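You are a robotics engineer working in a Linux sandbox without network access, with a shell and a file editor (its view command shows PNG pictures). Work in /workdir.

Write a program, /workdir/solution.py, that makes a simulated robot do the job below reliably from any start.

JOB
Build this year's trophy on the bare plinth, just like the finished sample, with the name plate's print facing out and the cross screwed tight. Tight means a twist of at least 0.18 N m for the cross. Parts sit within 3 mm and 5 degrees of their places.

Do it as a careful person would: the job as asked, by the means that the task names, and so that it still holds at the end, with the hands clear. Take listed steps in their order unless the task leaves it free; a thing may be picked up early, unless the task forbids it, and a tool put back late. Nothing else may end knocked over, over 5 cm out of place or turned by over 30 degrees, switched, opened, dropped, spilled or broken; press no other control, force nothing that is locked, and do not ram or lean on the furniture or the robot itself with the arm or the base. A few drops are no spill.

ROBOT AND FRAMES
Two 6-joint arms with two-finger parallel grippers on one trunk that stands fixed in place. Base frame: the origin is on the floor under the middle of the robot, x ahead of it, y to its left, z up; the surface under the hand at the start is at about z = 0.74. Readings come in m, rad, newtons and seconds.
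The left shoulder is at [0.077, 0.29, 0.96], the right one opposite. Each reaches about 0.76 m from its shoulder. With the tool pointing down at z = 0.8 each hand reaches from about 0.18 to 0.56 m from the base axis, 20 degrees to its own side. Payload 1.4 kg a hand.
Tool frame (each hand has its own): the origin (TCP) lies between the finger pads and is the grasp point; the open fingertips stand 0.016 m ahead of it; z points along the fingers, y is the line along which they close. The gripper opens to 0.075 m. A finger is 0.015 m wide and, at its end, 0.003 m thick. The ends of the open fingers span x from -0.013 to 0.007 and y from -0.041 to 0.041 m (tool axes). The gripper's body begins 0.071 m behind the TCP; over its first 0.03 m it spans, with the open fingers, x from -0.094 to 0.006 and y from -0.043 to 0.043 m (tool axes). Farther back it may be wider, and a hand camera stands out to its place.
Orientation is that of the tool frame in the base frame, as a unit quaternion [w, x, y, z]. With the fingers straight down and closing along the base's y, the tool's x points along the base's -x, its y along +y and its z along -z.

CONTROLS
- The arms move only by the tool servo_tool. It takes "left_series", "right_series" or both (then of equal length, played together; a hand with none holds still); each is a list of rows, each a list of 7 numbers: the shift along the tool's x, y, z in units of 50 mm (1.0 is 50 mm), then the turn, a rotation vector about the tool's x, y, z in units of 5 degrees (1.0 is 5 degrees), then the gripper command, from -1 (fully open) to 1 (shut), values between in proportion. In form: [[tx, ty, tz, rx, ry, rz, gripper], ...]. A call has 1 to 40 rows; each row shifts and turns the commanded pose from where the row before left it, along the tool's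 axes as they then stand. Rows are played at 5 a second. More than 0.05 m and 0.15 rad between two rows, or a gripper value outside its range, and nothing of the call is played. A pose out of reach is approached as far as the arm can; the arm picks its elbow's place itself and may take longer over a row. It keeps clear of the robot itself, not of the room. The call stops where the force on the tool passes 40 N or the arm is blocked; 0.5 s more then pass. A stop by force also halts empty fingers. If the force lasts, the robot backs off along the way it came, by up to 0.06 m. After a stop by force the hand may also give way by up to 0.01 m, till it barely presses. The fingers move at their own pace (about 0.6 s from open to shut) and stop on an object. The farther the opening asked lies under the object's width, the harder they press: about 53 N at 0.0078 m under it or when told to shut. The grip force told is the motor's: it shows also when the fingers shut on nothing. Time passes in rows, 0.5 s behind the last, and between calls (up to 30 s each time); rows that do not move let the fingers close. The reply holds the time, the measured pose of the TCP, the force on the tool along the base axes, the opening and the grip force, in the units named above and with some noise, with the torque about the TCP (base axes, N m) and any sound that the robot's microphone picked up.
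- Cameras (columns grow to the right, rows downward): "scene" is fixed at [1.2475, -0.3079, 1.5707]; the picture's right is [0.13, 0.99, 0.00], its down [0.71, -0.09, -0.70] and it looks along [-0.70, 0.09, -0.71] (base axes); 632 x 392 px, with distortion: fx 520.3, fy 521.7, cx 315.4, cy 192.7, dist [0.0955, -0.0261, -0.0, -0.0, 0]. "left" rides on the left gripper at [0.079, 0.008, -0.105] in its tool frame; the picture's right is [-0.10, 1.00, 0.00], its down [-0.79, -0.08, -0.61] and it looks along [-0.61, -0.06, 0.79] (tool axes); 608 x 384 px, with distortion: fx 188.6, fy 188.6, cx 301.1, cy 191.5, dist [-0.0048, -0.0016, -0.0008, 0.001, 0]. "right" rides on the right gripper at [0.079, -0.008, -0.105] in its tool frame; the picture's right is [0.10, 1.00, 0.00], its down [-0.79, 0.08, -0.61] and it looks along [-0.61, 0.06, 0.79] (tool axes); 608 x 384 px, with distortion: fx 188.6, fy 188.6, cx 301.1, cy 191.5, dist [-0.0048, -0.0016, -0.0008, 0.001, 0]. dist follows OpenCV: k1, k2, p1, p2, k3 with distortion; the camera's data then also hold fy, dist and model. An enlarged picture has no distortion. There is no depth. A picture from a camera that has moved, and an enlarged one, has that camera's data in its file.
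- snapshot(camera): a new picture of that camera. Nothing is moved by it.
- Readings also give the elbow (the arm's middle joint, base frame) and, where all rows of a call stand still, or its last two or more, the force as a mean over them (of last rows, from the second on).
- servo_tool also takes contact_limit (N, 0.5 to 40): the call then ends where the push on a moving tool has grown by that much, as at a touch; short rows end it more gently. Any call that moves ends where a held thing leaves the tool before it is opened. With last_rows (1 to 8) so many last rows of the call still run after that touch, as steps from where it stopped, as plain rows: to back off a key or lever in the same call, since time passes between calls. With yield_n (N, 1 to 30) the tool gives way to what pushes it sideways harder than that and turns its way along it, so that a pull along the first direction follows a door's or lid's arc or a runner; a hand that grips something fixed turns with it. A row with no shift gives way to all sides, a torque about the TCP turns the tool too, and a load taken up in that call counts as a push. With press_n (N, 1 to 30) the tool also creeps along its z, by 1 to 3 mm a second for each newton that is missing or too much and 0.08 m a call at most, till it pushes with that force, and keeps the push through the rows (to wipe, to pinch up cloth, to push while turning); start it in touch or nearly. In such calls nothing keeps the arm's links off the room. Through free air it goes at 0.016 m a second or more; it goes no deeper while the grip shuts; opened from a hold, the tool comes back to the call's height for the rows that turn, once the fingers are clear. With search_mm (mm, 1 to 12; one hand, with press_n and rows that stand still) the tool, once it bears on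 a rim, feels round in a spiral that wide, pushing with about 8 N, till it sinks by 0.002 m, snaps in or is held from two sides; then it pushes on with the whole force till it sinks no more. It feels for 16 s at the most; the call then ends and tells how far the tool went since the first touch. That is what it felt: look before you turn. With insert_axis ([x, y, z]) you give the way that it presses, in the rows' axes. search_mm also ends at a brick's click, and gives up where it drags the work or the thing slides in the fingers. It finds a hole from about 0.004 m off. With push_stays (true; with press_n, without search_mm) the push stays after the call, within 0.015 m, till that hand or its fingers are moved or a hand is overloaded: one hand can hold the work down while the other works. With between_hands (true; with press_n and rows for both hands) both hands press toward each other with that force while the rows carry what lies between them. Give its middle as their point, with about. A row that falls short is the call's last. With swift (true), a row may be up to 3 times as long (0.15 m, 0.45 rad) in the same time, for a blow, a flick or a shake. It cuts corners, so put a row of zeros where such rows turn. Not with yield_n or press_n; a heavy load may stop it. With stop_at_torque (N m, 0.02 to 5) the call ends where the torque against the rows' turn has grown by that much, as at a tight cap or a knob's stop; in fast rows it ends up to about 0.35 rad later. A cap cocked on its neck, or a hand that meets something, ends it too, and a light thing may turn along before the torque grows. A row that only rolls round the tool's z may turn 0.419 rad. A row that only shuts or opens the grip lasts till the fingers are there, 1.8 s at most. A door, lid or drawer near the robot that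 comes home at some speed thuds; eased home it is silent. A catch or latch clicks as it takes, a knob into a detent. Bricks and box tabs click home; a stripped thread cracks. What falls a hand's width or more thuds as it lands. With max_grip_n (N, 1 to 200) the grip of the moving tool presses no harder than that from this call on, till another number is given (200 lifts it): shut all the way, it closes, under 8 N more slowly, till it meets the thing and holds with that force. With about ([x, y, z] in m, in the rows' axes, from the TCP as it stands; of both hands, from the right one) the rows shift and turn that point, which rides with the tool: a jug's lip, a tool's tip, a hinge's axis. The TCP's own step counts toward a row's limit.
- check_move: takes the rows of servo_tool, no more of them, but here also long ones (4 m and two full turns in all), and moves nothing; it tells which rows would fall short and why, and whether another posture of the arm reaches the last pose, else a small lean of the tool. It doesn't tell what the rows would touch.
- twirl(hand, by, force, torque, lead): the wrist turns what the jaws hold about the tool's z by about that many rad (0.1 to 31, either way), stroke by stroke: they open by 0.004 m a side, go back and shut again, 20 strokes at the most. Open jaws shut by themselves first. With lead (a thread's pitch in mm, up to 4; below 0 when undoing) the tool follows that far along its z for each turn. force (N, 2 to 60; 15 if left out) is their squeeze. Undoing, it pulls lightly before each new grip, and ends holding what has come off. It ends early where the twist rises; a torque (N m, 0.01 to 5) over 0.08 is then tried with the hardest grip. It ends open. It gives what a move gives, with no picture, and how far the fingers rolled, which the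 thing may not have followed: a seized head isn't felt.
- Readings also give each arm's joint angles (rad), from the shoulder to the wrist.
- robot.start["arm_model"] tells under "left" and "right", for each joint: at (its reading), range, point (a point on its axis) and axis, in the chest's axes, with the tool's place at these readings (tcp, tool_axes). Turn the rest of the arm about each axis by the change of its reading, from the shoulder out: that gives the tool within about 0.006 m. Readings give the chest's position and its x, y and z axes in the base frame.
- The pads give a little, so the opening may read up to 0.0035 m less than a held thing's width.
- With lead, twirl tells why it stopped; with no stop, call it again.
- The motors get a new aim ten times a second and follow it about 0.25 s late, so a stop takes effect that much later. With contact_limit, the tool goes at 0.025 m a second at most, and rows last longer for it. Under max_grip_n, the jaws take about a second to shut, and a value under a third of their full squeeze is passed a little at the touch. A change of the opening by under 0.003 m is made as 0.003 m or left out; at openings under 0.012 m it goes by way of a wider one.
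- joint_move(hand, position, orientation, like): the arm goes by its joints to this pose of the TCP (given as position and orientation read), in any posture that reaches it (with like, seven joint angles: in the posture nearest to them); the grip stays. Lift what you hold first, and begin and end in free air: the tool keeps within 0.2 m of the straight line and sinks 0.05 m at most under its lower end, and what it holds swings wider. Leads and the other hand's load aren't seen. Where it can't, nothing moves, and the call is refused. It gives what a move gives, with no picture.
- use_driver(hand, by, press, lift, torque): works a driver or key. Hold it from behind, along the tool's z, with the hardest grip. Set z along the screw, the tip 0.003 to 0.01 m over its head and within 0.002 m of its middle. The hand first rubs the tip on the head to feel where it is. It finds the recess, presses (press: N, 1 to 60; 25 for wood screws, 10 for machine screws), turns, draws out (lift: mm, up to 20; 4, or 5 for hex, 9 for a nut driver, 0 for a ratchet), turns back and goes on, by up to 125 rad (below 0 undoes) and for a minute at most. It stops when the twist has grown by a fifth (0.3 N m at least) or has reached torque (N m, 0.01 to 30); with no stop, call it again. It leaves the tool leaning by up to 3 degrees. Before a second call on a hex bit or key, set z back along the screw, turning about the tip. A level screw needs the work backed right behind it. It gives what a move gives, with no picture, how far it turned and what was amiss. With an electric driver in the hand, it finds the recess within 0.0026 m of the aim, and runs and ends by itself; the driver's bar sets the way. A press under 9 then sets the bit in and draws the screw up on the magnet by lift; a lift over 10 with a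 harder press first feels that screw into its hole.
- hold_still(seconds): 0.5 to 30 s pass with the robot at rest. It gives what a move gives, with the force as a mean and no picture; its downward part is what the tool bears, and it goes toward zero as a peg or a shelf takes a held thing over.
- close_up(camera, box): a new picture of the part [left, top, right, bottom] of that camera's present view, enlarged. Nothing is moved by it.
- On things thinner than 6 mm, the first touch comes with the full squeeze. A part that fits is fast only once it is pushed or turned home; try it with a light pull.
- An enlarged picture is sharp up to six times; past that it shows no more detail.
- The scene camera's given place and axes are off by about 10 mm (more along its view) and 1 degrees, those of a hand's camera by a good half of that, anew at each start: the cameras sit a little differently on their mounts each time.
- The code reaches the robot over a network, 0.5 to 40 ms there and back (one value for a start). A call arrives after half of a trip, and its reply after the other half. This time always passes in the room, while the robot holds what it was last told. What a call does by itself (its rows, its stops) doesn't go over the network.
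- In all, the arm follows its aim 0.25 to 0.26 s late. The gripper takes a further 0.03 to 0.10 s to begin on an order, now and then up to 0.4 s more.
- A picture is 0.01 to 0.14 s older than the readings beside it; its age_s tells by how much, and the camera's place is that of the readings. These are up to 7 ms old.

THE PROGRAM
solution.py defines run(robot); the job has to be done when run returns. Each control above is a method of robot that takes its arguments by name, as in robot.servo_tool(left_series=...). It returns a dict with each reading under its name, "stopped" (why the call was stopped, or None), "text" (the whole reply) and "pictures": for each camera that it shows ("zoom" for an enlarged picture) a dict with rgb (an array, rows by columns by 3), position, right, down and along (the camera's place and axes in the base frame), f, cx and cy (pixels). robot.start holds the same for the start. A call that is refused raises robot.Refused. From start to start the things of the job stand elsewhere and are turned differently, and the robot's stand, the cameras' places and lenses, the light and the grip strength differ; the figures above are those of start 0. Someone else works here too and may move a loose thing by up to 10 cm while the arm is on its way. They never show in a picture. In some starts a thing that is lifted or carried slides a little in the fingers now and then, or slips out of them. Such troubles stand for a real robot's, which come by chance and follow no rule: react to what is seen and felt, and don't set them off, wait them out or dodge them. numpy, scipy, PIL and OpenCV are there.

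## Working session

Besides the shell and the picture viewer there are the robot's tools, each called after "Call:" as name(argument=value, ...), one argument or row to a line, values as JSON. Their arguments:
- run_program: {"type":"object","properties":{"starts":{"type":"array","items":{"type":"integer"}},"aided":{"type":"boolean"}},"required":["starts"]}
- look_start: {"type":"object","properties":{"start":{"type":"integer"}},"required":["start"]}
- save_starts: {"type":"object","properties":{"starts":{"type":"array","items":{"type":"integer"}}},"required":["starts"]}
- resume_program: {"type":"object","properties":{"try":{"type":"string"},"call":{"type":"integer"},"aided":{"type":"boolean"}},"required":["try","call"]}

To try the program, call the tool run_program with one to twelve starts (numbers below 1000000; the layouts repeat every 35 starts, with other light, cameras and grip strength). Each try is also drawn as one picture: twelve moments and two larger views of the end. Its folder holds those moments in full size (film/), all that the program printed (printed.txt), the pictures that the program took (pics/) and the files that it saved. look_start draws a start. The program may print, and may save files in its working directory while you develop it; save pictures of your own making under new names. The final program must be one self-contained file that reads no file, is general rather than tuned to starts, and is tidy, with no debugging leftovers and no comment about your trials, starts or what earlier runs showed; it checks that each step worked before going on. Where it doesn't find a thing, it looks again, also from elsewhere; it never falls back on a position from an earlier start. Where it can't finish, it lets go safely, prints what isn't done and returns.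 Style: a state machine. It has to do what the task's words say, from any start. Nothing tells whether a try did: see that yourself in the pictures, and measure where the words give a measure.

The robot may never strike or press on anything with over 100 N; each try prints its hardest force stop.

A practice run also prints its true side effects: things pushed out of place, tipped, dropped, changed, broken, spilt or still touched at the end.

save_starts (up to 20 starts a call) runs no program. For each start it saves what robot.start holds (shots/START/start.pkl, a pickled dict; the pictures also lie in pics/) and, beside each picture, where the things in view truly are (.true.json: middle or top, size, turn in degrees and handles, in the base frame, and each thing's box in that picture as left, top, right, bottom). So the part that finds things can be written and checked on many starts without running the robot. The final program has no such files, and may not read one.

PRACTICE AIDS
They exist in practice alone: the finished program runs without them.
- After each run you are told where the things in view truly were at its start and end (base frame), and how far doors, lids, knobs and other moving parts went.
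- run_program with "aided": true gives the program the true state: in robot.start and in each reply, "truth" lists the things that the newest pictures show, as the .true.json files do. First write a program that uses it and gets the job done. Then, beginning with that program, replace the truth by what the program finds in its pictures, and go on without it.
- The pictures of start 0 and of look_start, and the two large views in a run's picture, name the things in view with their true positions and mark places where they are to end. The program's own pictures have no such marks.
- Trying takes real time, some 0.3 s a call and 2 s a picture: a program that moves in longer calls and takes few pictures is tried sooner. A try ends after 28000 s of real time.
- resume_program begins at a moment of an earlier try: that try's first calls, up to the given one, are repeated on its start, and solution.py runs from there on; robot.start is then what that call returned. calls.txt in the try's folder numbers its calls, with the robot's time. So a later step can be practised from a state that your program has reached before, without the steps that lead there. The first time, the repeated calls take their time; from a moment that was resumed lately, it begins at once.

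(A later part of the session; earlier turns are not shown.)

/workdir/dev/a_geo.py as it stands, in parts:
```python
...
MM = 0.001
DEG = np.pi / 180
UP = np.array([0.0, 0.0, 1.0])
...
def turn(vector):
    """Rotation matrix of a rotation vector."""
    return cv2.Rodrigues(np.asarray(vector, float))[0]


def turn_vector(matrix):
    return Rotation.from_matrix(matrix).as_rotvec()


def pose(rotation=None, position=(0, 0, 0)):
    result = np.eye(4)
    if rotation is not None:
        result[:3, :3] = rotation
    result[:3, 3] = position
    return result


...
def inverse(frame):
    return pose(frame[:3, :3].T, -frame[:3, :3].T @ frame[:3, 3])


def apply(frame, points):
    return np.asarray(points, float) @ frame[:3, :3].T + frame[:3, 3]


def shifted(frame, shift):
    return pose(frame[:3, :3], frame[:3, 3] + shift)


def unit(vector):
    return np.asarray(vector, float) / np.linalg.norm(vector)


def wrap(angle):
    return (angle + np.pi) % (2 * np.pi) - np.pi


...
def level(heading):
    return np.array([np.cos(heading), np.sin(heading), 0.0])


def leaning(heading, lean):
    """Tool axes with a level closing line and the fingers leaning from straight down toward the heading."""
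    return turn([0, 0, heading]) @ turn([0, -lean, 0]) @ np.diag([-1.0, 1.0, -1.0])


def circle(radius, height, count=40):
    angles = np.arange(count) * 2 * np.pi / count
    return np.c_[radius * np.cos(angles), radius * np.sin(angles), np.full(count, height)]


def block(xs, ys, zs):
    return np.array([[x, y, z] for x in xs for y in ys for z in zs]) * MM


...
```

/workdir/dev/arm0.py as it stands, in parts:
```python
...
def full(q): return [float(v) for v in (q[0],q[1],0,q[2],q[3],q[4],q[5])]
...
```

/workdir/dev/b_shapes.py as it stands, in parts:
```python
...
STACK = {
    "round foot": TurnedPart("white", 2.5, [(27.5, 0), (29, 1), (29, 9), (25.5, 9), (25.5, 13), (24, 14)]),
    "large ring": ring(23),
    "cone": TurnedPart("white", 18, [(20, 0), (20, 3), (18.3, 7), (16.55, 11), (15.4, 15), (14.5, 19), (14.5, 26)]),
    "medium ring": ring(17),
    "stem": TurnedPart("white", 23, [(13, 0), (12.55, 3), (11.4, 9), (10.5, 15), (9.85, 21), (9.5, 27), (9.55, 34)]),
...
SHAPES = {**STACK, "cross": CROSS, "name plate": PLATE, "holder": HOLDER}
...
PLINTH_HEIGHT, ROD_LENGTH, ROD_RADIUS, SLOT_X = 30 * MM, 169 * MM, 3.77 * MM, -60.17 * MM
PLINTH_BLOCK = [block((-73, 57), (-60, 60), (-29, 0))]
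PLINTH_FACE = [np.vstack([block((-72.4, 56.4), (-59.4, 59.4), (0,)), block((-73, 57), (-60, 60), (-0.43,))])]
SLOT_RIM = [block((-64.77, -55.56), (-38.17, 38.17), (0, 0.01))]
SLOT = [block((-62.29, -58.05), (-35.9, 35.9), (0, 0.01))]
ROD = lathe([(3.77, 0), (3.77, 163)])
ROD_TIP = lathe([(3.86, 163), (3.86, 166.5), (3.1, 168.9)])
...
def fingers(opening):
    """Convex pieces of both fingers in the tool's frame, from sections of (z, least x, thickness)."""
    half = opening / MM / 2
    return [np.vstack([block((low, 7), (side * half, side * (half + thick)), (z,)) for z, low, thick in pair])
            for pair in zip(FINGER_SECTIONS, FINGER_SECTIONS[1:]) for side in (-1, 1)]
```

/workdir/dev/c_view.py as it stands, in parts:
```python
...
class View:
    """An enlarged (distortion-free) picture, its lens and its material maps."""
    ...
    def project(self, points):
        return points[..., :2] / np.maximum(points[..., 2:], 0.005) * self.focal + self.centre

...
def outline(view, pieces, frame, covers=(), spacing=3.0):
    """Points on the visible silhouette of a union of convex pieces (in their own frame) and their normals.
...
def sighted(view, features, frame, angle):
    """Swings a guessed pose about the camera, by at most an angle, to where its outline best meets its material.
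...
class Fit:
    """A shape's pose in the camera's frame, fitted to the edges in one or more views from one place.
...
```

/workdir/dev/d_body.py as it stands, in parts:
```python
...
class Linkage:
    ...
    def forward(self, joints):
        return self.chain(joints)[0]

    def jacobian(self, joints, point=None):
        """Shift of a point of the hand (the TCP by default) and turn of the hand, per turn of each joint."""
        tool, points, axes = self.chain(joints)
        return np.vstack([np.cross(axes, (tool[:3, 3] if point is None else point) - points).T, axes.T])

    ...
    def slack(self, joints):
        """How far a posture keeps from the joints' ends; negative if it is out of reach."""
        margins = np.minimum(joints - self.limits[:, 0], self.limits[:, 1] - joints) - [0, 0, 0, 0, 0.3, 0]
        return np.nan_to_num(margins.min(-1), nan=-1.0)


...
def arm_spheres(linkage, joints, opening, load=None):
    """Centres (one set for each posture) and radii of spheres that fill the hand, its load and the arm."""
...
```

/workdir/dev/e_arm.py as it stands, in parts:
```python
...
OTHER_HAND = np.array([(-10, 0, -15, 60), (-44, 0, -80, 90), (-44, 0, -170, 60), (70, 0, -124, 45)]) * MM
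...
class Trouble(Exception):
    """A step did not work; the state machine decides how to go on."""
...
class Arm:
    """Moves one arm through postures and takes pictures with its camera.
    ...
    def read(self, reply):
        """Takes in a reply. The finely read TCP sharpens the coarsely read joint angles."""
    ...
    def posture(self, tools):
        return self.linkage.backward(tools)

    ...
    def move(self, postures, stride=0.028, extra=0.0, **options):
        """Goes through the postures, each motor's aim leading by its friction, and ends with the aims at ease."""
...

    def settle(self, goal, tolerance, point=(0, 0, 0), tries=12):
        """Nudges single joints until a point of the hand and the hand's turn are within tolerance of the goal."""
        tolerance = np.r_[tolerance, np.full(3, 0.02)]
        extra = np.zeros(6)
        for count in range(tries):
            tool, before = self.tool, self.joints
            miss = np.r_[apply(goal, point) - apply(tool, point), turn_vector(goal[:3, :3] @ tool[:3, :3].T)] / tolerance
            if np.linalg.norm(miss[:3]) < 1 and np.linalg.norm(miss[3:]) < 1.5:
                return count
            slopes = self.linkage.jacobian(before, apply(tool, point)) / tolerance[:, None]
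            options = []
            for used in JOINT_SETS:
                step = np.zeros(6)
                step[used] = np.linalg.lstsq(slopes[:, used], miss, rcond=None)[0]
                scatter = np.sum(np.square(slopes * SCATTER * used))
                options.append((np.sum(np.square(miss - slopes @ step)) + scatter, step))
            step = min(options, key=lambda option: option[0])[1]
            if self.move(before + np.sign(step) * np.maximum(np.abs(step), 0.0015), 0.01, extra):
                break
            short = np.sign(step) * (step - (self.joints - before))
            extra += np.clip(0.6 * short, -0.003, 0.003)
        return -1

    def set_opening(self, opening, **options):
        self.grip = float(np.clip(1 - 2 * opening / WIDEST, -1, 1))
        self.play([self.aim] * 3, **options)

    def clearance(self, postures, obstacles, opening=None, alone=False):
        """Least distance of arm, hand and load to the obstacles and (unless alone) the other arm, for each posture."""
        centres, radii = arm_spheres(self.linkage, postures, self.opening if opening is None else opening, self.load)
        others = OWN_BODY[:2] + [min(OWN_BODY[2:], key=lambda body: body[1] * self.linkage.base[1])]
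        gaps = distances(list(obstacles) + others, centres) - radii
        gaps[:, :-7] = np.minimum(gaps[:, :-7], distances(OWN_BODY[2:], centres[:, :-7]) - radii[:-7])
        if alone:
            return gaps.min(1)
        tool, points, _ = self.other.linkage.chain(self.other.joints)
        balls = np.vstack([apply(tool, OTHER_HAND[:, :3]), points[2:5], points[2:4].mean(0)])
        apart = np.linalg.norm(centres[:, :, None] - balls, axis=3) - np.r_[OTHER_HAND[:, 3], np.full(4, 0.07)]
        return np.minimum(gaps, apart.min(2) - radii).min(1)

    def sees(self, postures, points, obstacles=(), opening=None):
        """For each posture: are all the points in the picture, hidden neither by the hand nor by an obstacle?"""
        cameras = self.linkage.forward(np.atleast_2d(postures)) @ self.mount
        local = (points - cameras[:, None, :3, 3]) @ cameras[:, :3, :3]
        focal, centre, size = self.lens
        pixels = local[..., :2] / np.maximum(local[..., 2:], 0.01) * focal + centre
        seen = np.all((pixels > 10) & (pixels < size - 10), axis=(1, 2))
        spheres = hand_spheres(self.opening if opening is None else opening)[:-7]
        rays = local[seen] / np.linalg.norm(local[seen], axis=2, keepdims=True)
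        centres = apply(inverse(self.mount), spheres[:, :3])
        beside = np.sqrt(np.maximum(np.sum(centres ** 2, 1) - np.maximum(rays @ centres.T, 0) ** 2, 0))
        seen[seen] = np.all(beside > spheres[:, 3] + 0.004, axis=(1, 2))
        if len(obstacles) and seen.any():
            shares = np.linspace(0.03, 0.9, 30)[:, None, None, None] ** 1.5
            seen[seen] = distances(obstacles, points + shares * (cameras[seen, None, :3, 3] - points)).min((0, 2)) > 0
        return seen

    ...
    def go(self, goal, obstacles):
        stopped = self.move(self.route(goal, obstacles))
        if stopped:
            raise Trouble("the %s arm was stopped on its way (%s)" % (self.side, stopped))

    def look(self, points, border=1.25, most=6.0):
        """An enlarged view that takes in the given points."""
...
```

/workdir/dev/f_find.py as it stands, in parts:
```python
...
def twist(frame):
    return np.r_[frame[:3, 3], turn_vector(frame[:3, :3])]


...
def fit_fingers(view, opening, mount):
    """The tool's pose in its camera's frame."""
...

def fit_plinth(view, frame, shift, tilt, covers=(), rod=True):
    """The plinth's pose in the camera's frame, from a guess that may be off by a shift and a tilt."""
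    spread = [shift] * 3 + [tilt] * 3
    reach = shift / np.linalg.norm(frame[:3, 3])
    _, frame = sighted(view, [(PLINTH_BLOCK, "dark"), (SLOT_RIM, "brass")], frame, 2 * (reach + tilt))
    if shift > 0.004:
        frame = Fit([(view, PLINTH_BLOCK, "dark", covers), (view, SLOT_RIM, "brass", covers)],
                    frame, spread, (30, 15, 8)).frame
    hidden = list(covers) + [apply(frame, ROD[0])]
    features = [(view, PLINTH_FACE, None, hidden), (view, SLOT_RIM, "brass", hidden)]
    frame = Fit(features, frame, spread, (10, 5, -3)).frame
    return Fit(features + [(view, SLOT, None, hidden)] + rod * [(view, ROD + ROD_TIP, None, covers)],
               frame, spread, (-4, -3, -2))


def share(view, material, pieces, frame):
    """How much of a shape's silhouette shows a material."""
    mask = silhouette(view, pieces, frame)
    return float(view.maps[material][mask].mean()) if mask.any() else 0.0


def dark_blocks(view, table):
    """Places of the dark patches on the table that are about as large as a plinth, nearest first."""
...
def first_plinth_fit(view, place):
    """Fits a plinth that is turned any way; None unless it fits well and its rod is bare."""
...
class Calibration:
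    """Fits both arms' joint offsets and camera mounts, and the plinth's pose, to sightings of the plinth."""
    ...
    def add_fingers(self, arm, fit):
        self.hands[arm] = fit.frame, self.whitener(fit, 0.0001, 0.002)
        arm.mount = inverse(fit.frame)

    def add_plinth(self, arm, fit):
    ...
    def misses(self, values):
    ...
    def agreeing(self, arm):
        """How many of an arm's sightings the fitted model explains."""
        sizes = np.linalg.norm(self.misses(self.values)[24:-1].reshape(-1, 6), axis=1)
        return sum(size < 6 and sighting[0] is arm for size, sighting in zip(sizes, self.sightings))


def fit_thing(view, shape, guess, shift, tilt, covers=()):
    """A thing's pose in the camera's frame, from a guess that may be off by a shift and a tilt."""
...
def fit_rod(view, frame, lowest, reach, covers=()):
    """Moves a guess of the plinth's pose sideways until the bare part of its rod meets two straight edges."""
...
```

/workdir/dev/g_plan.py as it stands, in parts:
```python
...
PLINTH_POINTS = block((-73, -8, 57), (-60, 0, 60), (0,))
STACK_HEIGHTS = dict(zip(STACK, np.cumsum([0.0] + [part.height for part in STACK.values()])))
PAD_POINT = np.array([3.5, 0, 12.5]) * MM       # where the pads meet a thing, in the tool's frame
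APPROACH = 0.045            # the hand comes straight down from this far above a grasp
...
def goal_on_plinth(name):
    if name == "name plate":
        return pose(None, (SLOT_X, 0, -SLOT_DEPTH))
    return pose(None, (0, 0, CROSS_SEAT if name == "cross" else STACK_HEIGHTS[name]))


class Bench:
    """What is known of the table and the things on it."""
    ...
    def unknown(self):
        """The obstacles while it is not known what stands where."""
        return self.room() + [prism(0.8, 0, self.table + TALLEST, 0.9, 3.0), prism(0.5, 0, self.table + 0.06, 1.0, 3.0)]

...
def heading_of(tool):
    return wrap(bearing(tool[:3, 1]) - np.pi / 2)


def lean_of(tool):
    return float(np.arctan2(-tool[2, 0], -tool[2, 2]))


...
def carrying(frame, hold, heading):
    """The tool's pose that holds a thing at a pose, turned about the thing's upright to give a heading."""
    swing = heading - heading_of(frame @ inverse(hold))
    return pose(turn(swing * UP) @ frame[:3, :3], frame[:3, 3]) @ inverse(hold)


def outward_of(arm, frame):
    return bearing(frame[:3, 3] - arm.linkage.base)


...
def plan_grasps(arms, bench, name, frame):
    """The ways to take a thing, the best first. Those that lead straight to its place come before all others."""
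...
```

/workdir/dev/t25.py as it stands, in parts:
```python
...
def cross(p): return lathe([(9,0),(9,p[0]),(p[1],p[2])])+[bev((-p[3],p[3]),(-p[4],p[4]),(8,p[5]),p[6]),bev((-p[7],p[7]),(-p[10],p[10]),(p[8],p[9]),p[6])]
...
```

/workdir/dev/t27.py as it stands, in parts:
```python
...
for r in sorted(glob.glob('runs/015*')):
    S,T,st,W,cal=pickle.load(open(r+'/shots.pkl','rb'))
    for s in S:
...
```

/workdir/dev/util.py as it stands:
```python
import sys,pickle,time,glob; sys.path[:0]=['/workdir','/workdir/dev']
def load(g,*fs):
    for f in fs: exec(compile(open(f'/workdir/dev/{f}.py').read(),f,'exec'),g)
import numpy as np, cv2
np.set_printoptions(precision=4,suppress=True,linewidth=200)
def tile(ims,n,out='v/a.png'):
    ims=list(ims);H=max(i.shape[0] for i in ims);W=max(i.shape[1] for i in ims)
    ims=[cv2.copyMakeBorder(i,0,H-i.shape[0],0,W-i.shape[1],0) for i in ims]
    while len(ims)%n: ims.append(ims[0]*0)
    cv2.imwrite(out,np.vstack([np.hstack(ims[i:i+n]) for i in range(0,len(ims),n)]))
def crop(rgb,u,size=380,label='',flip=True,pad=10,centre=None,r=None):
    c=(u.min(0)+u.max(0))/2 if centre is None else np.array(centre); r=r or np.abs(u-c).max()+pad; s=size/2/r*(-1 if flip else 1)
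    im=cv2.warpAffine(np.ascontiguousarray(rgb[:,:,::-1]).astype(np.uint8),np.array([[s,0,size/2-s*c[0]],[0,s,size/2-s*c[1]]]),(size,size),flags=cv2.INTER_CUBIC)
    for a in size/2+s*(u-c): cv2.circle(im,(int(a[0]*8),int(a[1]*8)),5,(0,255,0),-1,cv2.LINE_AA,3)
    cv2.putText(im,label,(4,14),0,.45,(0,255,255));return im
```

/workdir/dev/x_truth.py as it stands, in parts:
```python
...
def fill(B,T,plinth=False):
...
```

```bash
cd /workdir; git init -q 2>/dev/null; mv dev/g_job.py dev/old_job.py; cat > dev/h_sight.py <<'E'

# ---------------------------------------------------------------- looking about

class Lookout:
    """Finds out where the hands and the things truly are."""

    def __init__(self, arms, bench):
        self.arms, self.bench = arms, bench
        self.random = np.random.default_rng(1)

    def rest_posture(self, arm, variant=0):
        sign = np.sign(arm.linkage.base[1])
        heading, lean, x, y = ((-0.15, 0.35, 0.26, 0.31), (-0.5, 0.45, 0.29, 0.22), (0.1, 0.15, 0.25, 0.27))[variant % 3]
        return arm.posture(pose(leaning(sign * heading, lean), (x, sign * y, self.bench.table + 0.32)))

    def rest(self, arm, obstacles):
        if np.abs(arm.joints - self.rest_posture(arm)).max() > 0.1:
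            arm.go(self.rest_posture(arm), obstacles)

    def viewpoints(self, arm, points, obstacles, low, high, count=1500, opaque=()):
        """Random postures with the TCP between two corners that are clear of the obstacles and show the points."""
        places = self.random.uniform(low, high, (count, 3))
        towards = points.mean(0) - places
        headings = np.arctan2(towards[:, 1], towards[:, 0]) + self.random.uniform(-0.8, 0.8, count)
        tools = np.array([pose(leaning(heading, lean), place)
                          for place, heading, lean in zip(places, headings, self.random.uniform(0, 1.1, count))])
        postures = arm.posture(tools)
        postures = postures[arm.linkage.slack(postures) > 0.12]
        postures = postures[arm.sees(postures, points, opaque)] if len(postures) else postures
        return postures[arm.clearance(postures, obstacles) > 0.03] if len(postures) else postures

    def measure_hand(self, arm, calibration):
        for variant in range(3):
            arm.go(self.rest_posture(arm, variant), self.bench.unknown())
            view = arm.look(apply(arm.tool, block((7,), (-45, 45), (16, -20))))
            fit = fit_fingers(view, arm.opening, arm.mount)
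            note('fingers',fit.support,fit.error,twist(inverse(arm.mount)@inverse(fit.frame))/MM)
            if fit.support > 0.8:
                return calibration.add_fingers(arm, fit)
        raise Trouble("the %s fingers were not found in their camera's picture" % arm.side)

    def find_plinth(self, calibration):
        for variant in (1, 2, 0):
            for arm in self.arms:
                arm.go(self.rest_posture(arm, variant), self.bench.unknown())
                wide = arm.look(apply(arm.camera, block((-900, 900), (-900, 900), (100,))))
                for place in dark_blocks(wide, self.bench.table)[:3]:
                    fit = first_plinth_fit(arm.look(place + PLINTH_POINTS, 1.8), place)
                    note('first',place,fit and fit.support)
                    if fit:
                        return calibration.add_plinth(arm, fit)
        raise Trouble("the bare plinth was not found")

    def calibrate(self):
        """Looks at the plinth from many postures to learn how each arm's readings are off."""
        bench, obstacles = self.bench, self.bench.unknown()
        for arm in self.arms:
            self.rest(arm, obstacles)
        calibration = Calibration(self.arms, bench.table)
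        for arm in self.arms:
            self.measure_hand(arm, calibration)
        self.find_plinth(calibration)
        for arm in self.arms:
            self.rest(arm.other, obstacles)
            used = [arm.joints]
            near, far = np.sort(np.sign(arm.linkage.base[1]) * np.array([-0.1, 0.4]))
            postures = self.viewpoints(arm, apply(calibration.plinth, PLINTH_POINTS), obstacles,
                                       (0.2, near, bench.table + 0.2), (0.55, far, bench.table + 0.38), 3000)
            for _ in range(14):
                if calibration.agreeing(arm) >= 7:
                    break
                apart = np.linalg.norm(postures[:, None] - used, axis=2).min(1)
                used.append(postures[np.argsort(apart)[int(len(apart) * (0.5 if len(used) < 2 else 0.95))]])
                arm.go(used[-1], obstacles)
                doubt = 1 / (1 + calibration.agreeing(arm))
                view = arm.look(apply(calibration.plinth, PLINTH_POINTS), 1.25 + 0.7 * doubt)
                fit = fit_plinth(view, inverse(arm.camera) @ calibration.plinth, 0.015 * doubt, 0.04 * doubt)
                note(arm.side,fit.support,twist(inverse(calibration.plinth)@arm.camera@fit.frame)/MM)
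                if fit.support > 0.7:
                    calibration.add_plinth(arm, fit)
            else:
                raise Trouble("the sightings of the plinth disagree")
        bench.plinth = calibration.plinth
        bench.table = bench.plinth[2, 3] - PLINTH_HEIGHT
        note('cal',calibration.values/MM,np.linalg.norm(calibration.misses(calibration.values)[24:-1].reshape(-1, 6), axis=1))

    def measure(self, arm, name, frame, shift, tilt=0.01, border=1.5, covers=()):
        """A thing's pose as this arm now sees it, or None if it is not near the given pose."""
        shape = SHAPES[name]
        view = arm.look(apply(frame, shape.corners + np.sign(shape.corners - shape.middle) * shift), border)
        fit = fit_thing(view, shape, inverse(arm.camera) @ frame, shift, tilt, arm.finger_covers() + list(covers))
        note('measure',name,fit.support,twist(inverse(frame)@arm.camera@fit.frame)/MM,fit=(shape.pieces,fit.frame))
        return arm.camera @ fit.frame if fit.support > 0.6 else None

    def watch_rod(self, watcher, carrier, postures):
        """Puts the watcher where it sees the rod from the carrier's side. Returns the plinth's pose in its camera."""
        bench = self.bench
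        tip = apply(bench.plinth, ROD_LENGTH * UP)
        points = np.vstack([apply(bench.plinth, PLINTH_POINTS), tip, tip + 0.03 * UP])
        choices = self.viewpoints(watcher, points, bench.obstacles(), tip + [-0.25, -0.3, -0.02], tip + [0.1, 0.3, 0.15], 8000)
        choices = choices[watcher.apart(choices, carrier, postures) > 0.035]
        if not len(choices):
            raise Trouble("the %s arm finds no place to watch the rod from" % watcher.side)
        sights = tip - (watcher.linkage.forward(choices) @ watcher.mount)[:, :3, 3]
        lengths, heading = np.linalg.norm(sights, axis=1), heading_of(carrier.linkage.forward(postures[0]))
        costs = (np.abs(np.abs(wrap(np.arctan2(sights[:, 1], sights[:, 0]) - heading)) - np.pi / 2) * 3
                 + np.abs(np.arcsin(-sights[:, 2] / lengths) - 20 * DEG) * 3 + lengths * 8)
        note('watch',len(choices),costs.min(),sights[np.argmin(costs)],heading/DEG)
        watcher.go(choices[np.argmin(costs)], bench.obstacles())
        return self.measure_plinth(watcher)

    def measure_plinth(self, arm):
        bench = self.bench
        view = arm.look(apply(bench.plinth, PLINTH_POINTS), 1.3)
        fit = fit_plinth(view, inverse(arm.camera) @ bench.plinth, 0.006, 0.015, arm.finger_covers(), bench.built)
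        note('plinth',fit.support,twist(inverse(bench.plinth)@arm.camera@fit.frame)/MM,fit=(PLINTH_FACE,fit.frame))
        if fit.support < 0.6:
            raise Trouble("the plinth is not where it was")
        return fit.frame
E
cat > dev/i_job.py <<'E'

# ---------------------------------------------------------------- the job

CARRYING_GRIP = 30          # newtons


class Job:
    def __init__(self, robot):
        self.arms = [Arm(robot, side) for side in ("left", "right")]
        self.arms[0].other, self.arms[1].other = self.arms[::-1]
        self.bench = Bench()
        self.lookout = Lookout(self.arms, self.bench)
        self.name = self.arm = self.hold = None       # the thing in hand, that hand, and the thing's pose in it

    def pick(self):
        bench, name = self.bench, self.name
        frame = bench.loose[name]
        grasp = plan_grasps(self.arms, bench, name, frame)[0]
        arm = self.arm = grasp.arm
        self.lookout.rest(arm.other, bench.obstacles())
        arm.set_opening(grasp.opening)
        note('pick',name,arm.side,lean_of(frame@inverse(grasp.hold))/DEG,heading_of(frame@inverse(grasp.hold))/DEG,grasp.cost)
        arm.go(arm.posture(shifted(frame @ inverse(grasp.hold), APPROACH * UP)), bench.obstacles())
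        for shift, lift in ((0.012, 0.004), (0.003, 0.0)):
            seen = self.lookout.measure(arm, name, frame, shift, 0.01 if name in STACK else 0.03)
            if seen is None:
                raise Trouble("the %s is not where it was" % name)
            frame = shifted(frame, seen[:3, 3] - frame[:3, 3]) if name in STACK else seen
            goal = shifted(frame @ inverse(grasp.hold), lift * UP)
            if lift:
                arm.glide([shifted(goal, 0.03 * UP), goal])
            else:
                note('settle',arm.settle(goal, (0.0012, 0.0012, 0.0007), PAD_POINT),(goal[:3,3]-arm.tool[:3,3])/MM)
        arm.set_opening(0, max_grip_n=CARRYING_GRIP)
        self.hold = inverse(arm.tool) @ frame
        self.hold[1, 3] -= apply(self.hold, SHAPES[name].middle)[1]
        note('closed',arm.opening/MM,arm.reply[arm.side+'_finger_force'])
        del bench.loose[name]
        arm.glide([shifted(arm.tool, APPROACH * UP)])
        self.check_hold(0.003)

    def check_hold(self, shift):
        arm, shape = self.arm, SHAPES[self.name]
        seen = self.lookout.measure(arm, self.name, arm.tool @ self.hold, shift, 0.04, 1.1)
        if seen is None:
            raise Trouble("the %s is not in the hand" % self.name)
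        self.hold = inverse(arm.tool) @ seen
        arm.load = np.c_[apply(self.hold, shape.middle)[None], np.linalg.norm(shape.points - shape.middle, axis=1).max()]

    def sight(self, seen_plinth):
        """Where the rod's tip and the held part are, as the carrying arm reckons places, from both cameras."""
        arm, watcher, shape, bench = self.arm, self.arm.other, SHAPES[self.name], self.bench
        part = arm.tool @ self.hold
        lowest = STACK_HEIGHTS[self.name]
        region = np.vstack([apply(part, shape.corners), apply(bench.plinth, [[0, 0, max(lowest, 0.12)]])])
        planes = []
        for looker in (arm, watcher):
            view, into = looker.look(region, 1.3), inverse(looker.camera)
            covers = [apply(into @ arm.tool, piece) for piece in fingers(arm.opening)]
            fit = fit_thing(view, shape, into @ part, 0.002 if looker is arm else 0.006, 0.03, covers)
            covers += [apply(fit.frame, shape.points)]
            rod = fit_rod(view, seen_plinth if looker is watcher else into @ bench.plinth, lowest,
                          0.003 if looker is watcher else 0.008, covers)
            normal = unit(np.cross(rod.frame[:3, 2], rod.frame[:3, 3]))
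            note(looker.side,fit.support,twist(inverse(into@part)@fit.frame)/MM,'rod',rod.score,rod.support,normal@fit.frame[:3,3]/MM,normal@fit.frame[:3,2]/DEG,fit=(shape.pieces,fit.frame),fit2=(ROD,rod.frame))
            if fit.support < 0.5 or rod.support < 0.5:
                raise Trouble("the %s or the rod was not found in the %s picture" % (self.name, looker.side))
            planes.append(np.r_[looker.camera[:3, :3] @ normal, normal @ fit.frame[:3, 3], normal @ fit.frame[:3, 2]])
            if looker is arm:
                part = looker.camera @ fit.frame
                self.hold = inverse(arm.tool) @ part
        planes = np.array(planes)
        offset, tilt = np.linalg.solve(planes[:, :2], planes[:, 3:]).T
        ray, camera = inverse(seen_plinth)[:3, :3] @ fit.frame[:3, 3], inverse(seen_plinth)[:3, 3]
        height = camera[2] + ray[2] * ((offset - camera[:2]) @ ray[:2]) / (ray[:2] @ ray[:2]) - ROD_LENGTH
        note('sight',offset/MM,height/MM,'tilt',tilt/DEG)
        return pose(turn([tilt[1], -tilt[0], 0]) @ part[:3, :3], part[:3, 3] - np.r_[offset, height]), np.r_[offset, height]

    def thread(self):
        arm, bench, name = self.arm, self.bench, self.name
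        tip = bench.plinth @ pose(None, ROD_LENGTH * UP)
        tool = carrying(tip, self.hold, outward_of(arm, tip))
        postures = arm.posture(np.array([shifted(tool, lift * UP) for lift in (0.02, 0.06, -0.04, -0.1)]))
        seen_plinth = self.lookout.watch_rod(arm.other, arm, postures[arm.linkage.slack(postures) > 0])
        arm.go(postures[0], bench.obstacles())
        for attempt in range(6):
            tip, offset = self.sight(seen_plinth)
            entry = arm.posture(tip @ inverse(self.hold))
            drop = -arm.linkage.jacobian(entry, tip[:3, 3])[2, 1]
            shoulder = np.eye(6)[1] / drop
            hover = arm.linkage.forward(entry - 0.004 * shoulder)
            miss = apply(hover, self.hold[:3, 3]) - apply(arm.tool, self.hold[:3, 3])
            note('miss',miss/MM)
            if np.hypot(*miss[:2]) < 0.0006 and abs(miss[2]) < 0.003:
                break
            note('settle',arm.settle(hover, (0.0004, 0.0004, 0.0015), self.hold[:3, 3]))
        before = arm.tool @ self.hold
        arm.move(arm.joints + (offset[2] + 0.008) * shoulder, 0.003)
        note('entered',((arm.tool@self.hold)[:3,3]-before[:3,3])/MM,arm.force)
        tip, offset = self.sight(seen_plinth)
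        if offset[2] > -0.003:
            raise Trouble("the %s did not go on the rod" % name)
        depths = np.arange(offset[2], STACK_HEIGHTS[name] - ROD_LENGTH, -0.002)
        tools = np.array([shifted(tip, depth * UP) for depth in depths]) @ inverse(self.hold)
        postures = arm.posture(tools)
        arm.load = None
        free = (arm.linkage.slack(postures) > 0.03) & (arm.clearance(postures, bench.obstacles(STACK)) > 0.002)
        count = int(np.argmin(np.r_[free, False]))
        note('lower to',depths[count-1]/MM,'of',depths[-1]/MM)
        note(arm.move(postures[:count], 0.006),(tools[count-1][:3,3]-arm.tool[:3,3])/MM,arm.force)
        self.sight(seen_plinth) if False else None
        arm.set_opening(arm.opening + 0.012)
        note(arm.reply['text'][-200:])
        arm.glide([shifted(arm.tool, -0.05 * level(heading_of(arm.tool)) + 0.01 * UP)])
        bench.built.append(name)
        self.lookout.measure(arm.other, name, arm.other.camera @ seen_plinth @ goal_on_plinth(name), 0.003)
E
python3 - <<'E'
s=open('/workdir/dev/e_arm.py').read()
old=s[s.index("        tool, points, _ = self.other.linkage"):s.index("    def sees")]
new='''        return np.minimum(gaps.min(1), self.apart(postures, self.other, [self.other.joints], opening))

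    def apart(self, postures, other, other_postures, opening=None):
        """For each posture: the least distance to the other arm in any of its postures."""
        centres, radii = arm_spheres(self.linkage, postures, self.opening if opening is None else opening, self.load)
        gaps = np.full(len(centres), np.inf)
        for tool, points, _ in map(other.linkage.chain, other_postures):
            for ball in np.c_[np.vstack([apply(tool, OTHER_HAND[:, :3]), points[2:5], points[2:4].mean(0)]),
                              np.r_[OTHER_HAND[:, 3], np.full(4, 0.07)]]:
                gaps = np.minimum(gaps, (np.linalg.norm(centres - ball[:3], axis=2) - radii).min(1) - ball[3])
        return gaps

    def finger_covers(self):
        """The fingers in their own camera's frame."""
        return [apply(inverse(self.mount), piece) for piece in fingers(self.opening)]

'''
s=s.replace(old,new)
s=s.replace("    def settle(self",'''    def glide(self, tools, stride=0.012, **options):
        """Goes straight from each tool pose to the next."""
        postures = []
        for start, end in zip([self.tool] + tools, tools):
            swing = turn_vector(start[:3, :3].T @ end[:3, :3])
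            postures += [self.posture(pose(start[:3, :3] @ turn(share * swing), start[:3, 3] + share * (end - start)[:3, 3]))
                         for share in np.linspace(0.2, 1, 5)]
        if np.any(self.linkage.slack(np.array(postures)) < 0):
            raise Trouble("the %s arm cannot reach that far" % self.side)
        return self.move(postures, stride, **options)

    def settle(self''')
open('/workdir/dev/e_arm.py','w').write(s)
s=open('/workdir/dev/f_find.py').read()
old=s[s.index("def fit_plinth"):s.index("def share")]
new='''def fit_plinth(view, frame, shift, tilt, covers=(), built=()):
    """The plinth's pose in the camera's frame, from a guess that may be off by a shift and a tilt."""
    spread = [shift] * 3 + [tilt] * 3
    reach = shift / np.linalg.norm(frame[:3, 3])
    things = [apply(goal_on_plinth(name), SHAPES[name].points) for name in built]
    _, frame = sighted(view, [(PLINTH_BLOCK, "dark"), (SLOT_RIM, "brass")], frame, 2 * (reach + tilt))
    if shift > 0.004:
        hidden = list(covers) + [apply(frame, piece) for piece in things]
        frame = Fit([(view, PLINTH_BLOCK, "dark", hidden), (view, SLOT_RIM, "brass", hidden)],
                    frame, spread, (30, 15, 8)).frame
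    covers = list(covers) + [apply(frame, piece) for piece in things]
    hidden = covers + [apply(frame, ROD[0])]
    features = [(view, PLINTH_FACE, None, hidden), (view, SLOT_RIM, "brass", hidden)]
    frame = Fit(features, frame, spread, (10, 5, -3)).frame
    return Fit(features + [(view, SLOT, None, hidden), (view, ROD + ROD_TIP, None, covers)], frame, spread, (-4, -3, -2))


'''
s=s.replace(old,new)
open('/workdir/dev/f_find.py','w').write(s)
E
cat > dev/x_dev.py <<'E'

import pickle,os,time,traceback
np.set_printoptions(precision=2,suppress=True,linewidth=200)
DEV=dict(calls=0,shots=[],t0=time.time())
class Counted:
    def __init__(s,r): s.r=r;s.start=r.start;s.Refused=r.Refused
    def __getattr__(s,n):
        def f(**k):
            DEV['calls']+=1;x=getattr(s.r,n)(**k)
            if x.get('stopped') or 'sound' in x['text'].lower(): print('   !',DEV['calls'],x.get('stopped'),[l for l in x['text'].split('\n') if 'sound' in l.lower()])
            for t in x.get('truth',()): DEV.setdefault('T',{})[t['name']]=t
            return x
        return f
    def __reduce__(s): return (int,())
def note(*a,shot=None,**k):
    if shot:
        A,p=shot;DEV['shots'].append(dict(pic={k:v for k,v in p.items() if k!='rgb'},jpg=cv2.imencode('.png',p['rgb'])[1],side=A.side,links=A.links,camera=A.camera,mount=A.mount,w=A.opening,call=DEV['calls'],colour=A.table_colour,fits=[],notes=[]));return
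    text=' '.join('%.2f'%x if isinstance(x,float) else str(x) for x in a)
    if k and DEV['shots']: DEV['shots'][-1]['fits']+=list(k.values());DEV['shots'][-1]['notes'].append(text)
    if a: print('%d[%d]'%(DEV['calls'],len(DEV['shots'])-1),text,flush=True)
def checkpoint(J,label):
    for A in J.arms: A.reply={k:v for k,v in A.reply.items() if k!='pictures'}
    pickle.dump((J.__dict__ and flat(J),DEV['calls'],DEV.get('T')),open('ck_%04d_%s.pkl'%(DEV['calls'],label.replace(' ','_')),'wb'))
class Pk(pickle.Pickler):
    def persistent_id(s,o): return o.__name__ if isinstance(o,type) and globals().get(o.__name__) is o and o.__module__==__name__ else None
class Up(pickle.Unpickler):
    def persistent_load(s,n): return globals()[n]
def flat(J):
    import io;b=io.BytesIO();Pk(b).dump(J);return b.getvalue()
def restore(path,robot):
    import io;b,DEV['calls'],DEV['T']=pickle.load(open(path,'rb'));J=Up(io.BytesIO(b)).load()
    for A in J.arms: A.robot=robot
    return J
def run(robot):
    robot=Counted(robot);DEV['T']={t['name']:t for t in robot.start.get('truth',())}
    try: main(robot)
    except Exception: traceback.print_exc()
    pickle.dump(DEV['shots'],open('shots.pkl','wb'));print('real time %.0f'%(time.time()-DEV['t0']))
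E
cat > dev/e10.py <<'E'
RESUME=None
def main(robot):
    J=Job(robot);J.lookout.calibrate();B=J.bench
    for A in J.arms: J.lookout.rest(A,B.unknown());robot.snapshot(camera=A.side)
    fill(B,DEV['T'])
    for n in STACK:
        J.name=n;checkpoint(J,'pick '+n);J.pick();checkpoint(J,'thread '+n);J.thread()
E
cat > mk.sh <<'E'
#!/bin/bash
# usage: mk.sh file...   (dev files after the library)
cd /workdir/dev && cat a_geo.py b_shapes.py c_view.py d_body.py e_arm.py f_find.py g_plan.py h_sight.py i_job.py $(for f in "$@"; do echo $f.py; done) > ../solution.py && python3 -m py_compile ../solution.py && rm -rf ../__pycache__
E
./mk.sh x_truth x_dev e10
```

```text
(no output)
```

Call:
run_program(
  starts=[1],
  aided=true,
)

```text
start 1: the program ran to its end; ended at 296 s after 260 calls; force stops 0; side effects: cup skirt is still touched; picture: runs/016_start1/film.png
truly, at the start (base frame, m): round foot middle [0.336, -0.229, 0.747], turned 10.0 degrees; large ring middle [0.239, -0.11, 0.745], turned -56.0 degrees; cone middle [0.274, 0.227, 0.753], turned 137.0 degrees; medium ring middle [0.553, -0.033, 0.745], turned 83.0 degrees; stem middle [0.251, 0.115, 0.757], turned 72.0 degrees; small ring middle [0.399, 0.208, 0.745], turned -176.0 degrees; collar middle [0.532, 0.142, 0.747], turned 3.0 degrees; neck middle [0.449, -0.253, 0.747], turned -14.0 degrees; crown middle [0.468, 0.121, 0.756], turned 98.0 degrees; name plate middle [0.534, -0.293, 0.76], turned -98.0 degrees; cross middle [0.262, -0.228, 0.748], turned 128.0 degrees; bare plinth middle [0.37, -0.01, 0.84], turned -90.0 degrees; plate holder middle [0.534, -0.293, 0.746], turned -98.0 degrees; sample sign middle [0.603, 0.28, 0.76], turned -90.0 degrees; finished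 trophy middle [0.676, 0.052, 0.857], turned -122.0 degrees
truly, at the end (base frame, m): round foot middle [0.378, -0.011, 0.777], turned 79.0 degrees; large ring middle [0.378, -0.01, 0.789], turned -137.0 degrees; cone middle [0.273, 0.226, 0.793], turned 137.0 degrees; medium ring middle [0.553, -0.033, 0.745], turned 83.0 degrees; stem middle [0.251, 0.115, 0.757], turned 72.0 degrees; small ring middle [0.399, 0.208, 0.745], turned -176.0 degrees; collar middle [0.532, 0.142, 0.747], turned 3.0 degrees; neck middle [0.449, -0.253, 0.747], turned -14.0 degrees; crown middle [0.468, 0.121, 0.756], turned 98.0 degrees; name plate middle [0.534, -0.293, 0.76], turned -98.0 degrees; cross middle [0.262, -0.228, 0.748], turned 128.0 degrees; bare plinth middle [0.37, -0.01, 0.84], turned -90.0 degrees; sample sign middle [0.603, 0.28, 0.76], turned -90.0 degrees; finished trophy middle [0.676, 0.052, 0.857], turned -122.0 degrees
5.62 -11.14  -1.38] rod 0.8301129 0.93 -7.47 2.16
164[40] sight [-7.43 -2.56] 11.04 tilt [1.4  1.72]
164[40] miss [ 7.63  2.63 -7.01]
188[40] settle -1
189[41] right 0.99 [-0.05  0.04  0.05 12.28  6.87  2.11] rod 0.90197617 0.91 -0.48 1.02
190[42] left 0.89 [ -1.16  -2.82  -1.97  -8.99 -10.6    0.92] rod 0.935817 0.96 -0.74 -1.39
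190[42] sight [-0.25 -0.9 ] 3.05 tilt [-1.63 -0.14]
190[42] miss [0.44 0.96 0.98]
208[42] settle 9
209[43] right 0.99 [ 0.04 -0.01  0.    0.04 -0.78  1.99] rod 0.9038592 0.92 0.15 0.53
210[44] left 0.91 [-1.61 -2.77 -2.23 -8.63 -9.31  0.57] rod 0.97144437 0.96 0.23 -1.56
210[44] sight [0.07 0.28] 3.19 tilt [-1.46 -0.64]
210[44] miss [ 0.12 -0.22  0.84]
212[44] entered [ -0.52  -0.49 -12.82] [ 0.7 -1.  -2. ]
213[45] right 0.99 [-0.   -0.08  0.02  0.01  0.61 -1.03] rod 0.96712774 1.00 0.08 0.48
214[46] left 0.91 [ -0.32  -2.29  -3.15  -7.21 -17.96  -1.75] rod 0.9466298 0.99 -0.67 0.28
214[46] sight [-0.54 -0.4 ] -10.17 tilt [-0.09  0.57]
214[46] lower to -122.17 of -154.17
216[46] None [ 1.25 -0.79  0.93] [-0.4 -0.4 -1.2]
217[46] ht_elbow: [0.1311, -0.235, 1.213]
right joints allow a turn about the tool's z of: [2.094, -2.094]
chest position: [0.0001, 0.0, 0.9601]
chest axes: [[1.0, 0.0, 0.0], [0.0, 1.0, 0.0], [0.0, 0.0, 1.0]]
220[47] measure large ring 0.93 [-2.78  1.84 -1.18  1.63  0.72 -0.84]
223[47] pick cone right 45.00 67.37 1.80
226[48] measure cone 0.99 [3.33 4.96 6.41 6.33 4.24 0.28]
229[49] measure cone 0.99 [-1.08  0.57 -0.32 14.98  4.89  0.77]
253[49] settle -1 [ 0.51  1.47 -0.5 ]
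254[49] closed 27.00 25.70
257[50] measure cone 1.00 [-0.28  0.27 -0.1  18.53  3.59 14.37]
257[50] watch 47 3.86 [ 0.29 -0.34 -0.16] 41.61
260[51] plinth 0.52 [-3.47 -1.56 -3.04  4.71 12.63 -0.54]
Traceback (most recent call last):
  File "solution.py", line 1340, in run
    try: main(robot)
         ~~~~^^^^^^^
  File "solution.py", line 1349, in main
    J.name=n;checkpoint(J,'pick '+n);J.pick();checkpoint(J,'thread '+n);J.thread()
                                                                        ~~~~~~~~^^
  File "solution.py", line 1254, in thread
    seen_plinth = self.lookout.watch_rod(arm.other, arm, postures[arm.linkage.slack(postures) > 0])
  File "solution.py", line 1161, in watch_rod
    return self.measure_plinth(watcher)
           ~~~~~~~~~~~~~~~~~~~^^^^^^^^^
  File "solution.py", line 1169, in measure_plinth
    raise Trouble("the plinth is not where it was")
<run_path>.Trouble: the plinth is not where it was
real time 222
```

```bash
cd /workdir; cat > sh.py <<'E'
import sys;sys.path[:0]=['/workdir/dev']
from util import *
load(globals(),'a_geo','b_shapes','c_view')
# sh.py run idx... : overlay of stored fits
r=sorted(glob.glob('runs/%s*'%sys.argv[1]))[-1] if '/' not in sys.argv[1] else sys.argv[1]
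S=pickle.load(open(r+'/shots.pkl','rb'));ims=[]
import os;sc=float(os.environ.get('S',.8))
idx=[j for a in sys.argv[2:] for j in (range(int(a.split(':')[0]),int(a.split(':')[1])+1) if ':' in a else [int(a)])]
for i in idx:
    s=S[i];rgb=cv2.imdecode(s['jpg'],1);v=View(dict(s['pic'],rgb=rgb));im=np.ascontiguousarray(rgb[:,:,::-1])
    for k,(pcs,G) in enumerate(s['fits']):
        for u in v.project(apply(G,outline(v,pcs,G,spacing=6)[0])): cv2.circle(im,(int(u[0]*8),int(u[1]*8)),7,[(0,255,0),(255,255,0),(255,0,255)][k%3],-1,cv2.LINE_AA,3)
    im=cv2.resize(im[::-1,::-1],None,fx=sc,fy=sc,interpolation=cv2.INTER_AREA);cv2.putText(im,'%d %s %s'%(i,s['side'],(s['notes'] or [''])[0][:30]),(4,14),0,.45,(0,255,255));ims.append(im)
tile(ims,int(os.environ.get('N',4)))
E
head -75 runs/016_start1/printed.txt; python3 sh.py 016 21:32 47 49:51
```

```text
7[0] fingers 0.97 0.29 [ 0.22  2.17 -1.39 -1.88  0.34  6.33]
10[1] fingers 0.89 0.37 [ 1.42 -0.14  0.29  2.95  2.18  2.14]
14[3] first [ 0.11 -0.21  0.76] None
15[4] first [0.35 0.01 0.76] 0.99
18[5] left 1.00 [-3.6   3.68 -6.05 16.89 10.21 -4.5 ]
21[6] left 0.99 [-2.55  1.16  1.88 -7.91 13.94  2.44]
24[7] left 0.97 [-1.91  1.26  0.43  3.95 -0.28  3.61]
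27[8] left 1.00 [ 2.33 -1.61 -0.36 -0.37 -2.12  1.79]
30[9] left 1.00 [ 0.02 -1.92  1.47 -8.44  3.14 -0.42]
33[10] left 0.99 [ -0.34  -2.53  -0.38 -11.03   5.91  -2.34]
38[11] right 0.94 [-7.67 14.83  3.44 29.52 -3.15 45.37]
41[12] right 1.00 [-0.54  2.14  2.58  8.06  6.38  2.21]
44[13] right 0.98 [ 2.54 -0.75  2.7  -0.19 -4.48 -9.62]
47[14] right 0.99 [-1.76 -1.43 -7.67 -8.33  5.55  0.93]
50[15] right 0.99 [ 1.7  -3.61 -1.65 -1.28 -5.69 -0.81]
53[16] right 0.97 [0.35 3.7  1.42 9.43 7.03 4.75]
56[17] right 0.99 [ 0.09  1.61  0.21  7.26 13.88  1.15]
59[18] right 1.00 [-1.77 -3.04 -1.75 -5.83 13.8  -2.52]
62[19] right 0.98 [ 0.16  0.08 -0.03  7.52  3.57  0.21]
65[20] right 0.99 [-1.41  1.18 -0.44  6.24  5.56  1.98]
68[21] right 0.96 [-1.33  0.56  1.94  9.27 11.76  1.2 ]
68[21] cal [  5.5   14.75 -13.55 -13.67  -0.94 -41.61  -0.04  -0.04   0.05  -2.13  16.93  -1.51 -13.05   6.75  -7.5    9.42  19.58  37.54  -0.12  -0.15   0.22  -4.83  -1.39  -2.67 382.16 -13.93 768.53 -15.18] [1.16 1.03 3.73 2.82 3.23 5.93 6.08 4.09 6.68 5.16 7.13 5.51 6.63 4.55 7.51 2.1  2.78 4.9 ]
73[21] pick round foot right 36.00 -31.53 2.49
76[22] measure round foot 1.00 [-4.26  0.28 -0.16 -3.2   7.34  0.37]
79[23] measure round foot 0.97 [-0.05  0.34 -0.6  -3.74  8.56  0.88]
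89[23] settle 5 [ 0.26 -0.26  0.6 ]
90[23] closed 54.00 31.90
93[24] measure round foot 0.95 [ 2.17 -1.29 -0.45 -4.69  9.06 -1.2 ]
93[24] watch 432 2.68 [ 0.2 -0.2 -0.1] 41.61
96[25] plinth 0.99 [ 1.39 -3.7   0.39 -9.28  2.54  0.12]
99[26] right 0.98 [-0.08  0.03 -0.01 -0.51  0.41 -0.42] rod 0.96408415 0.95 6.44 0.45
100[27] left 0.94 [ 1.67  2.84 -0.51 -6.84 20.52  0.21] rod 0.9679045 0.99 -0.38 1.41
100[27] sight [-4.87  4.29] 14.99 tilt [0.73 1.26]
100[27] miss [  5.08  -4.21 -10.97]
120[27] settle 10
121[28] right 0.94 [-0.03 -0.    0.02  2.5   1.92 -1.53] rod 0.91696376 0.94 -1.57 0.40
122[29] left 1.00 [  0.94   1.09  -0.71 -14.57  16.39  -1.06] rod 0.9842231 1.00 0.10 -0.69
122[29] sight [ 1.19 -1.03] 3.32 tilt [-0.77 -0.21]
122[29] miss [-0.98  1.11  0.7 ]
124[29] settle 1
125[30] right 0.95 [ 0.    0.01  0.01 -0.14 -0.52 -1.93] rod 0.76050174 0.82 0.31 -0.10
126[31] left 0.96 [  1.05   1.53  -0.87 -11.82  15.45  -3.85] rod 0.99152225 0.98 0.32 -0.69
126[31] sight [0.01 0.44] 3.29 tilt [-0.42 -0.56]
126[31] miss [ 0.2  -0.37  0.73]
128[31] entered [ -0.44  -0.38 -11.22] [-0.8 -0.5  0.1]
129[32] right 0.98 [ 0.04  0.01 -0.01 -0.88 -0.31  0.1 ] rod 0.8806204 0.88 0.30 -0.33
130[33] left 0.95 [ 1.3   2.17 -1.63 -7.35 14.11 -6.73] rod 0.97580457 1.00 -0.33 0.81
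130[33] sight [-0.45 -0.02] -9.11 tilt [0.81 0.34]
130[33] lower to -103.11 of -167.11
132[33] None [ 0.7  -1.14 -0.3 ] [-2.  -1.9  0.6]
133[33] ht_elbow: [0.1361, -0.232, 1.211]
right joints allow a turn about the tool's z of: [2.094, -2.094]
chest position: [0.0001, 0.0, 0.9601]
chest axes: [[1.0, 0.0, 0.0], [0.0, 1.0, 0.0], [0.0, 0.0, 1.0]]
136[34] measure round foot 0.94 [-2.47  2.77 -0.19  0.84  1.26 -1.62]
139[34] pick large ring right 51.00 120.47 2.95
142[35] measure large ring 0.97 [-2.4   2.11  1.29  5.28  7.49 -0.01]
145[36] measure large ring 0.98 [ 0.66 -0.16 -0.31  9.55 10.86  0.04]
153[36] settle 4 [-0.65 -0.09  0.02]
154[36] closed 43.30 26.40
157[37] measure large ring 0.93 [-0.7   0.75 -0.33  9.26  9.1  -2.88]
157[37] watch 407 2.82 [ 0.18 -0.24 -0.11] 41.61
160[38] plinth 0.99 [ 1.25 -2.83  0.22 -7.02  4.03  0.53]
163[39] right 1.00 [-0.04  0.2  -0.06  0.14  0.07  2.49] rod 0.8911343 0.94 3.15 0.32
164[40] left 0.95 [ -0.69  -1.5   -1.55  -5.62 -11.14  -1.38] rod 0.8301129 0.93 -7.47 2.16
164[40] sight [-7.43 -2.56] 11.04 tilt [1.4  1.72]
164[40] miss [ 7.63  2.63 -7.01]
188[40] settle -1
189[41] right 0.99 [-0.05  0.04  0.05 12.28  6.87  2.11] rod 0.90197617 0.91 -0.48 1.02
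190[42] left 0.89 [ -1.16  -2.82  -1.97  -8.99 -10.6    0.92] rod 0.935817 0.96 -0.74 -1.39
190[42] sight [-0.25 -0.9 ] 3.05 tilt [-1.63 -0.14]
190[42] miss [0.44 0.96 0.98]
208[42] settle 9
209[43] right 0.99 [ 0.04 -0.01  0.    0.04 -0.78  1.99] rod 0.9038592 0.92 0.15 0.53
210[44] left 0.91 [-1.61 -2.77 -2.23 -8.63 -9.31  0.57] rod 0.97144437 0.96 0.23 -1.56
```

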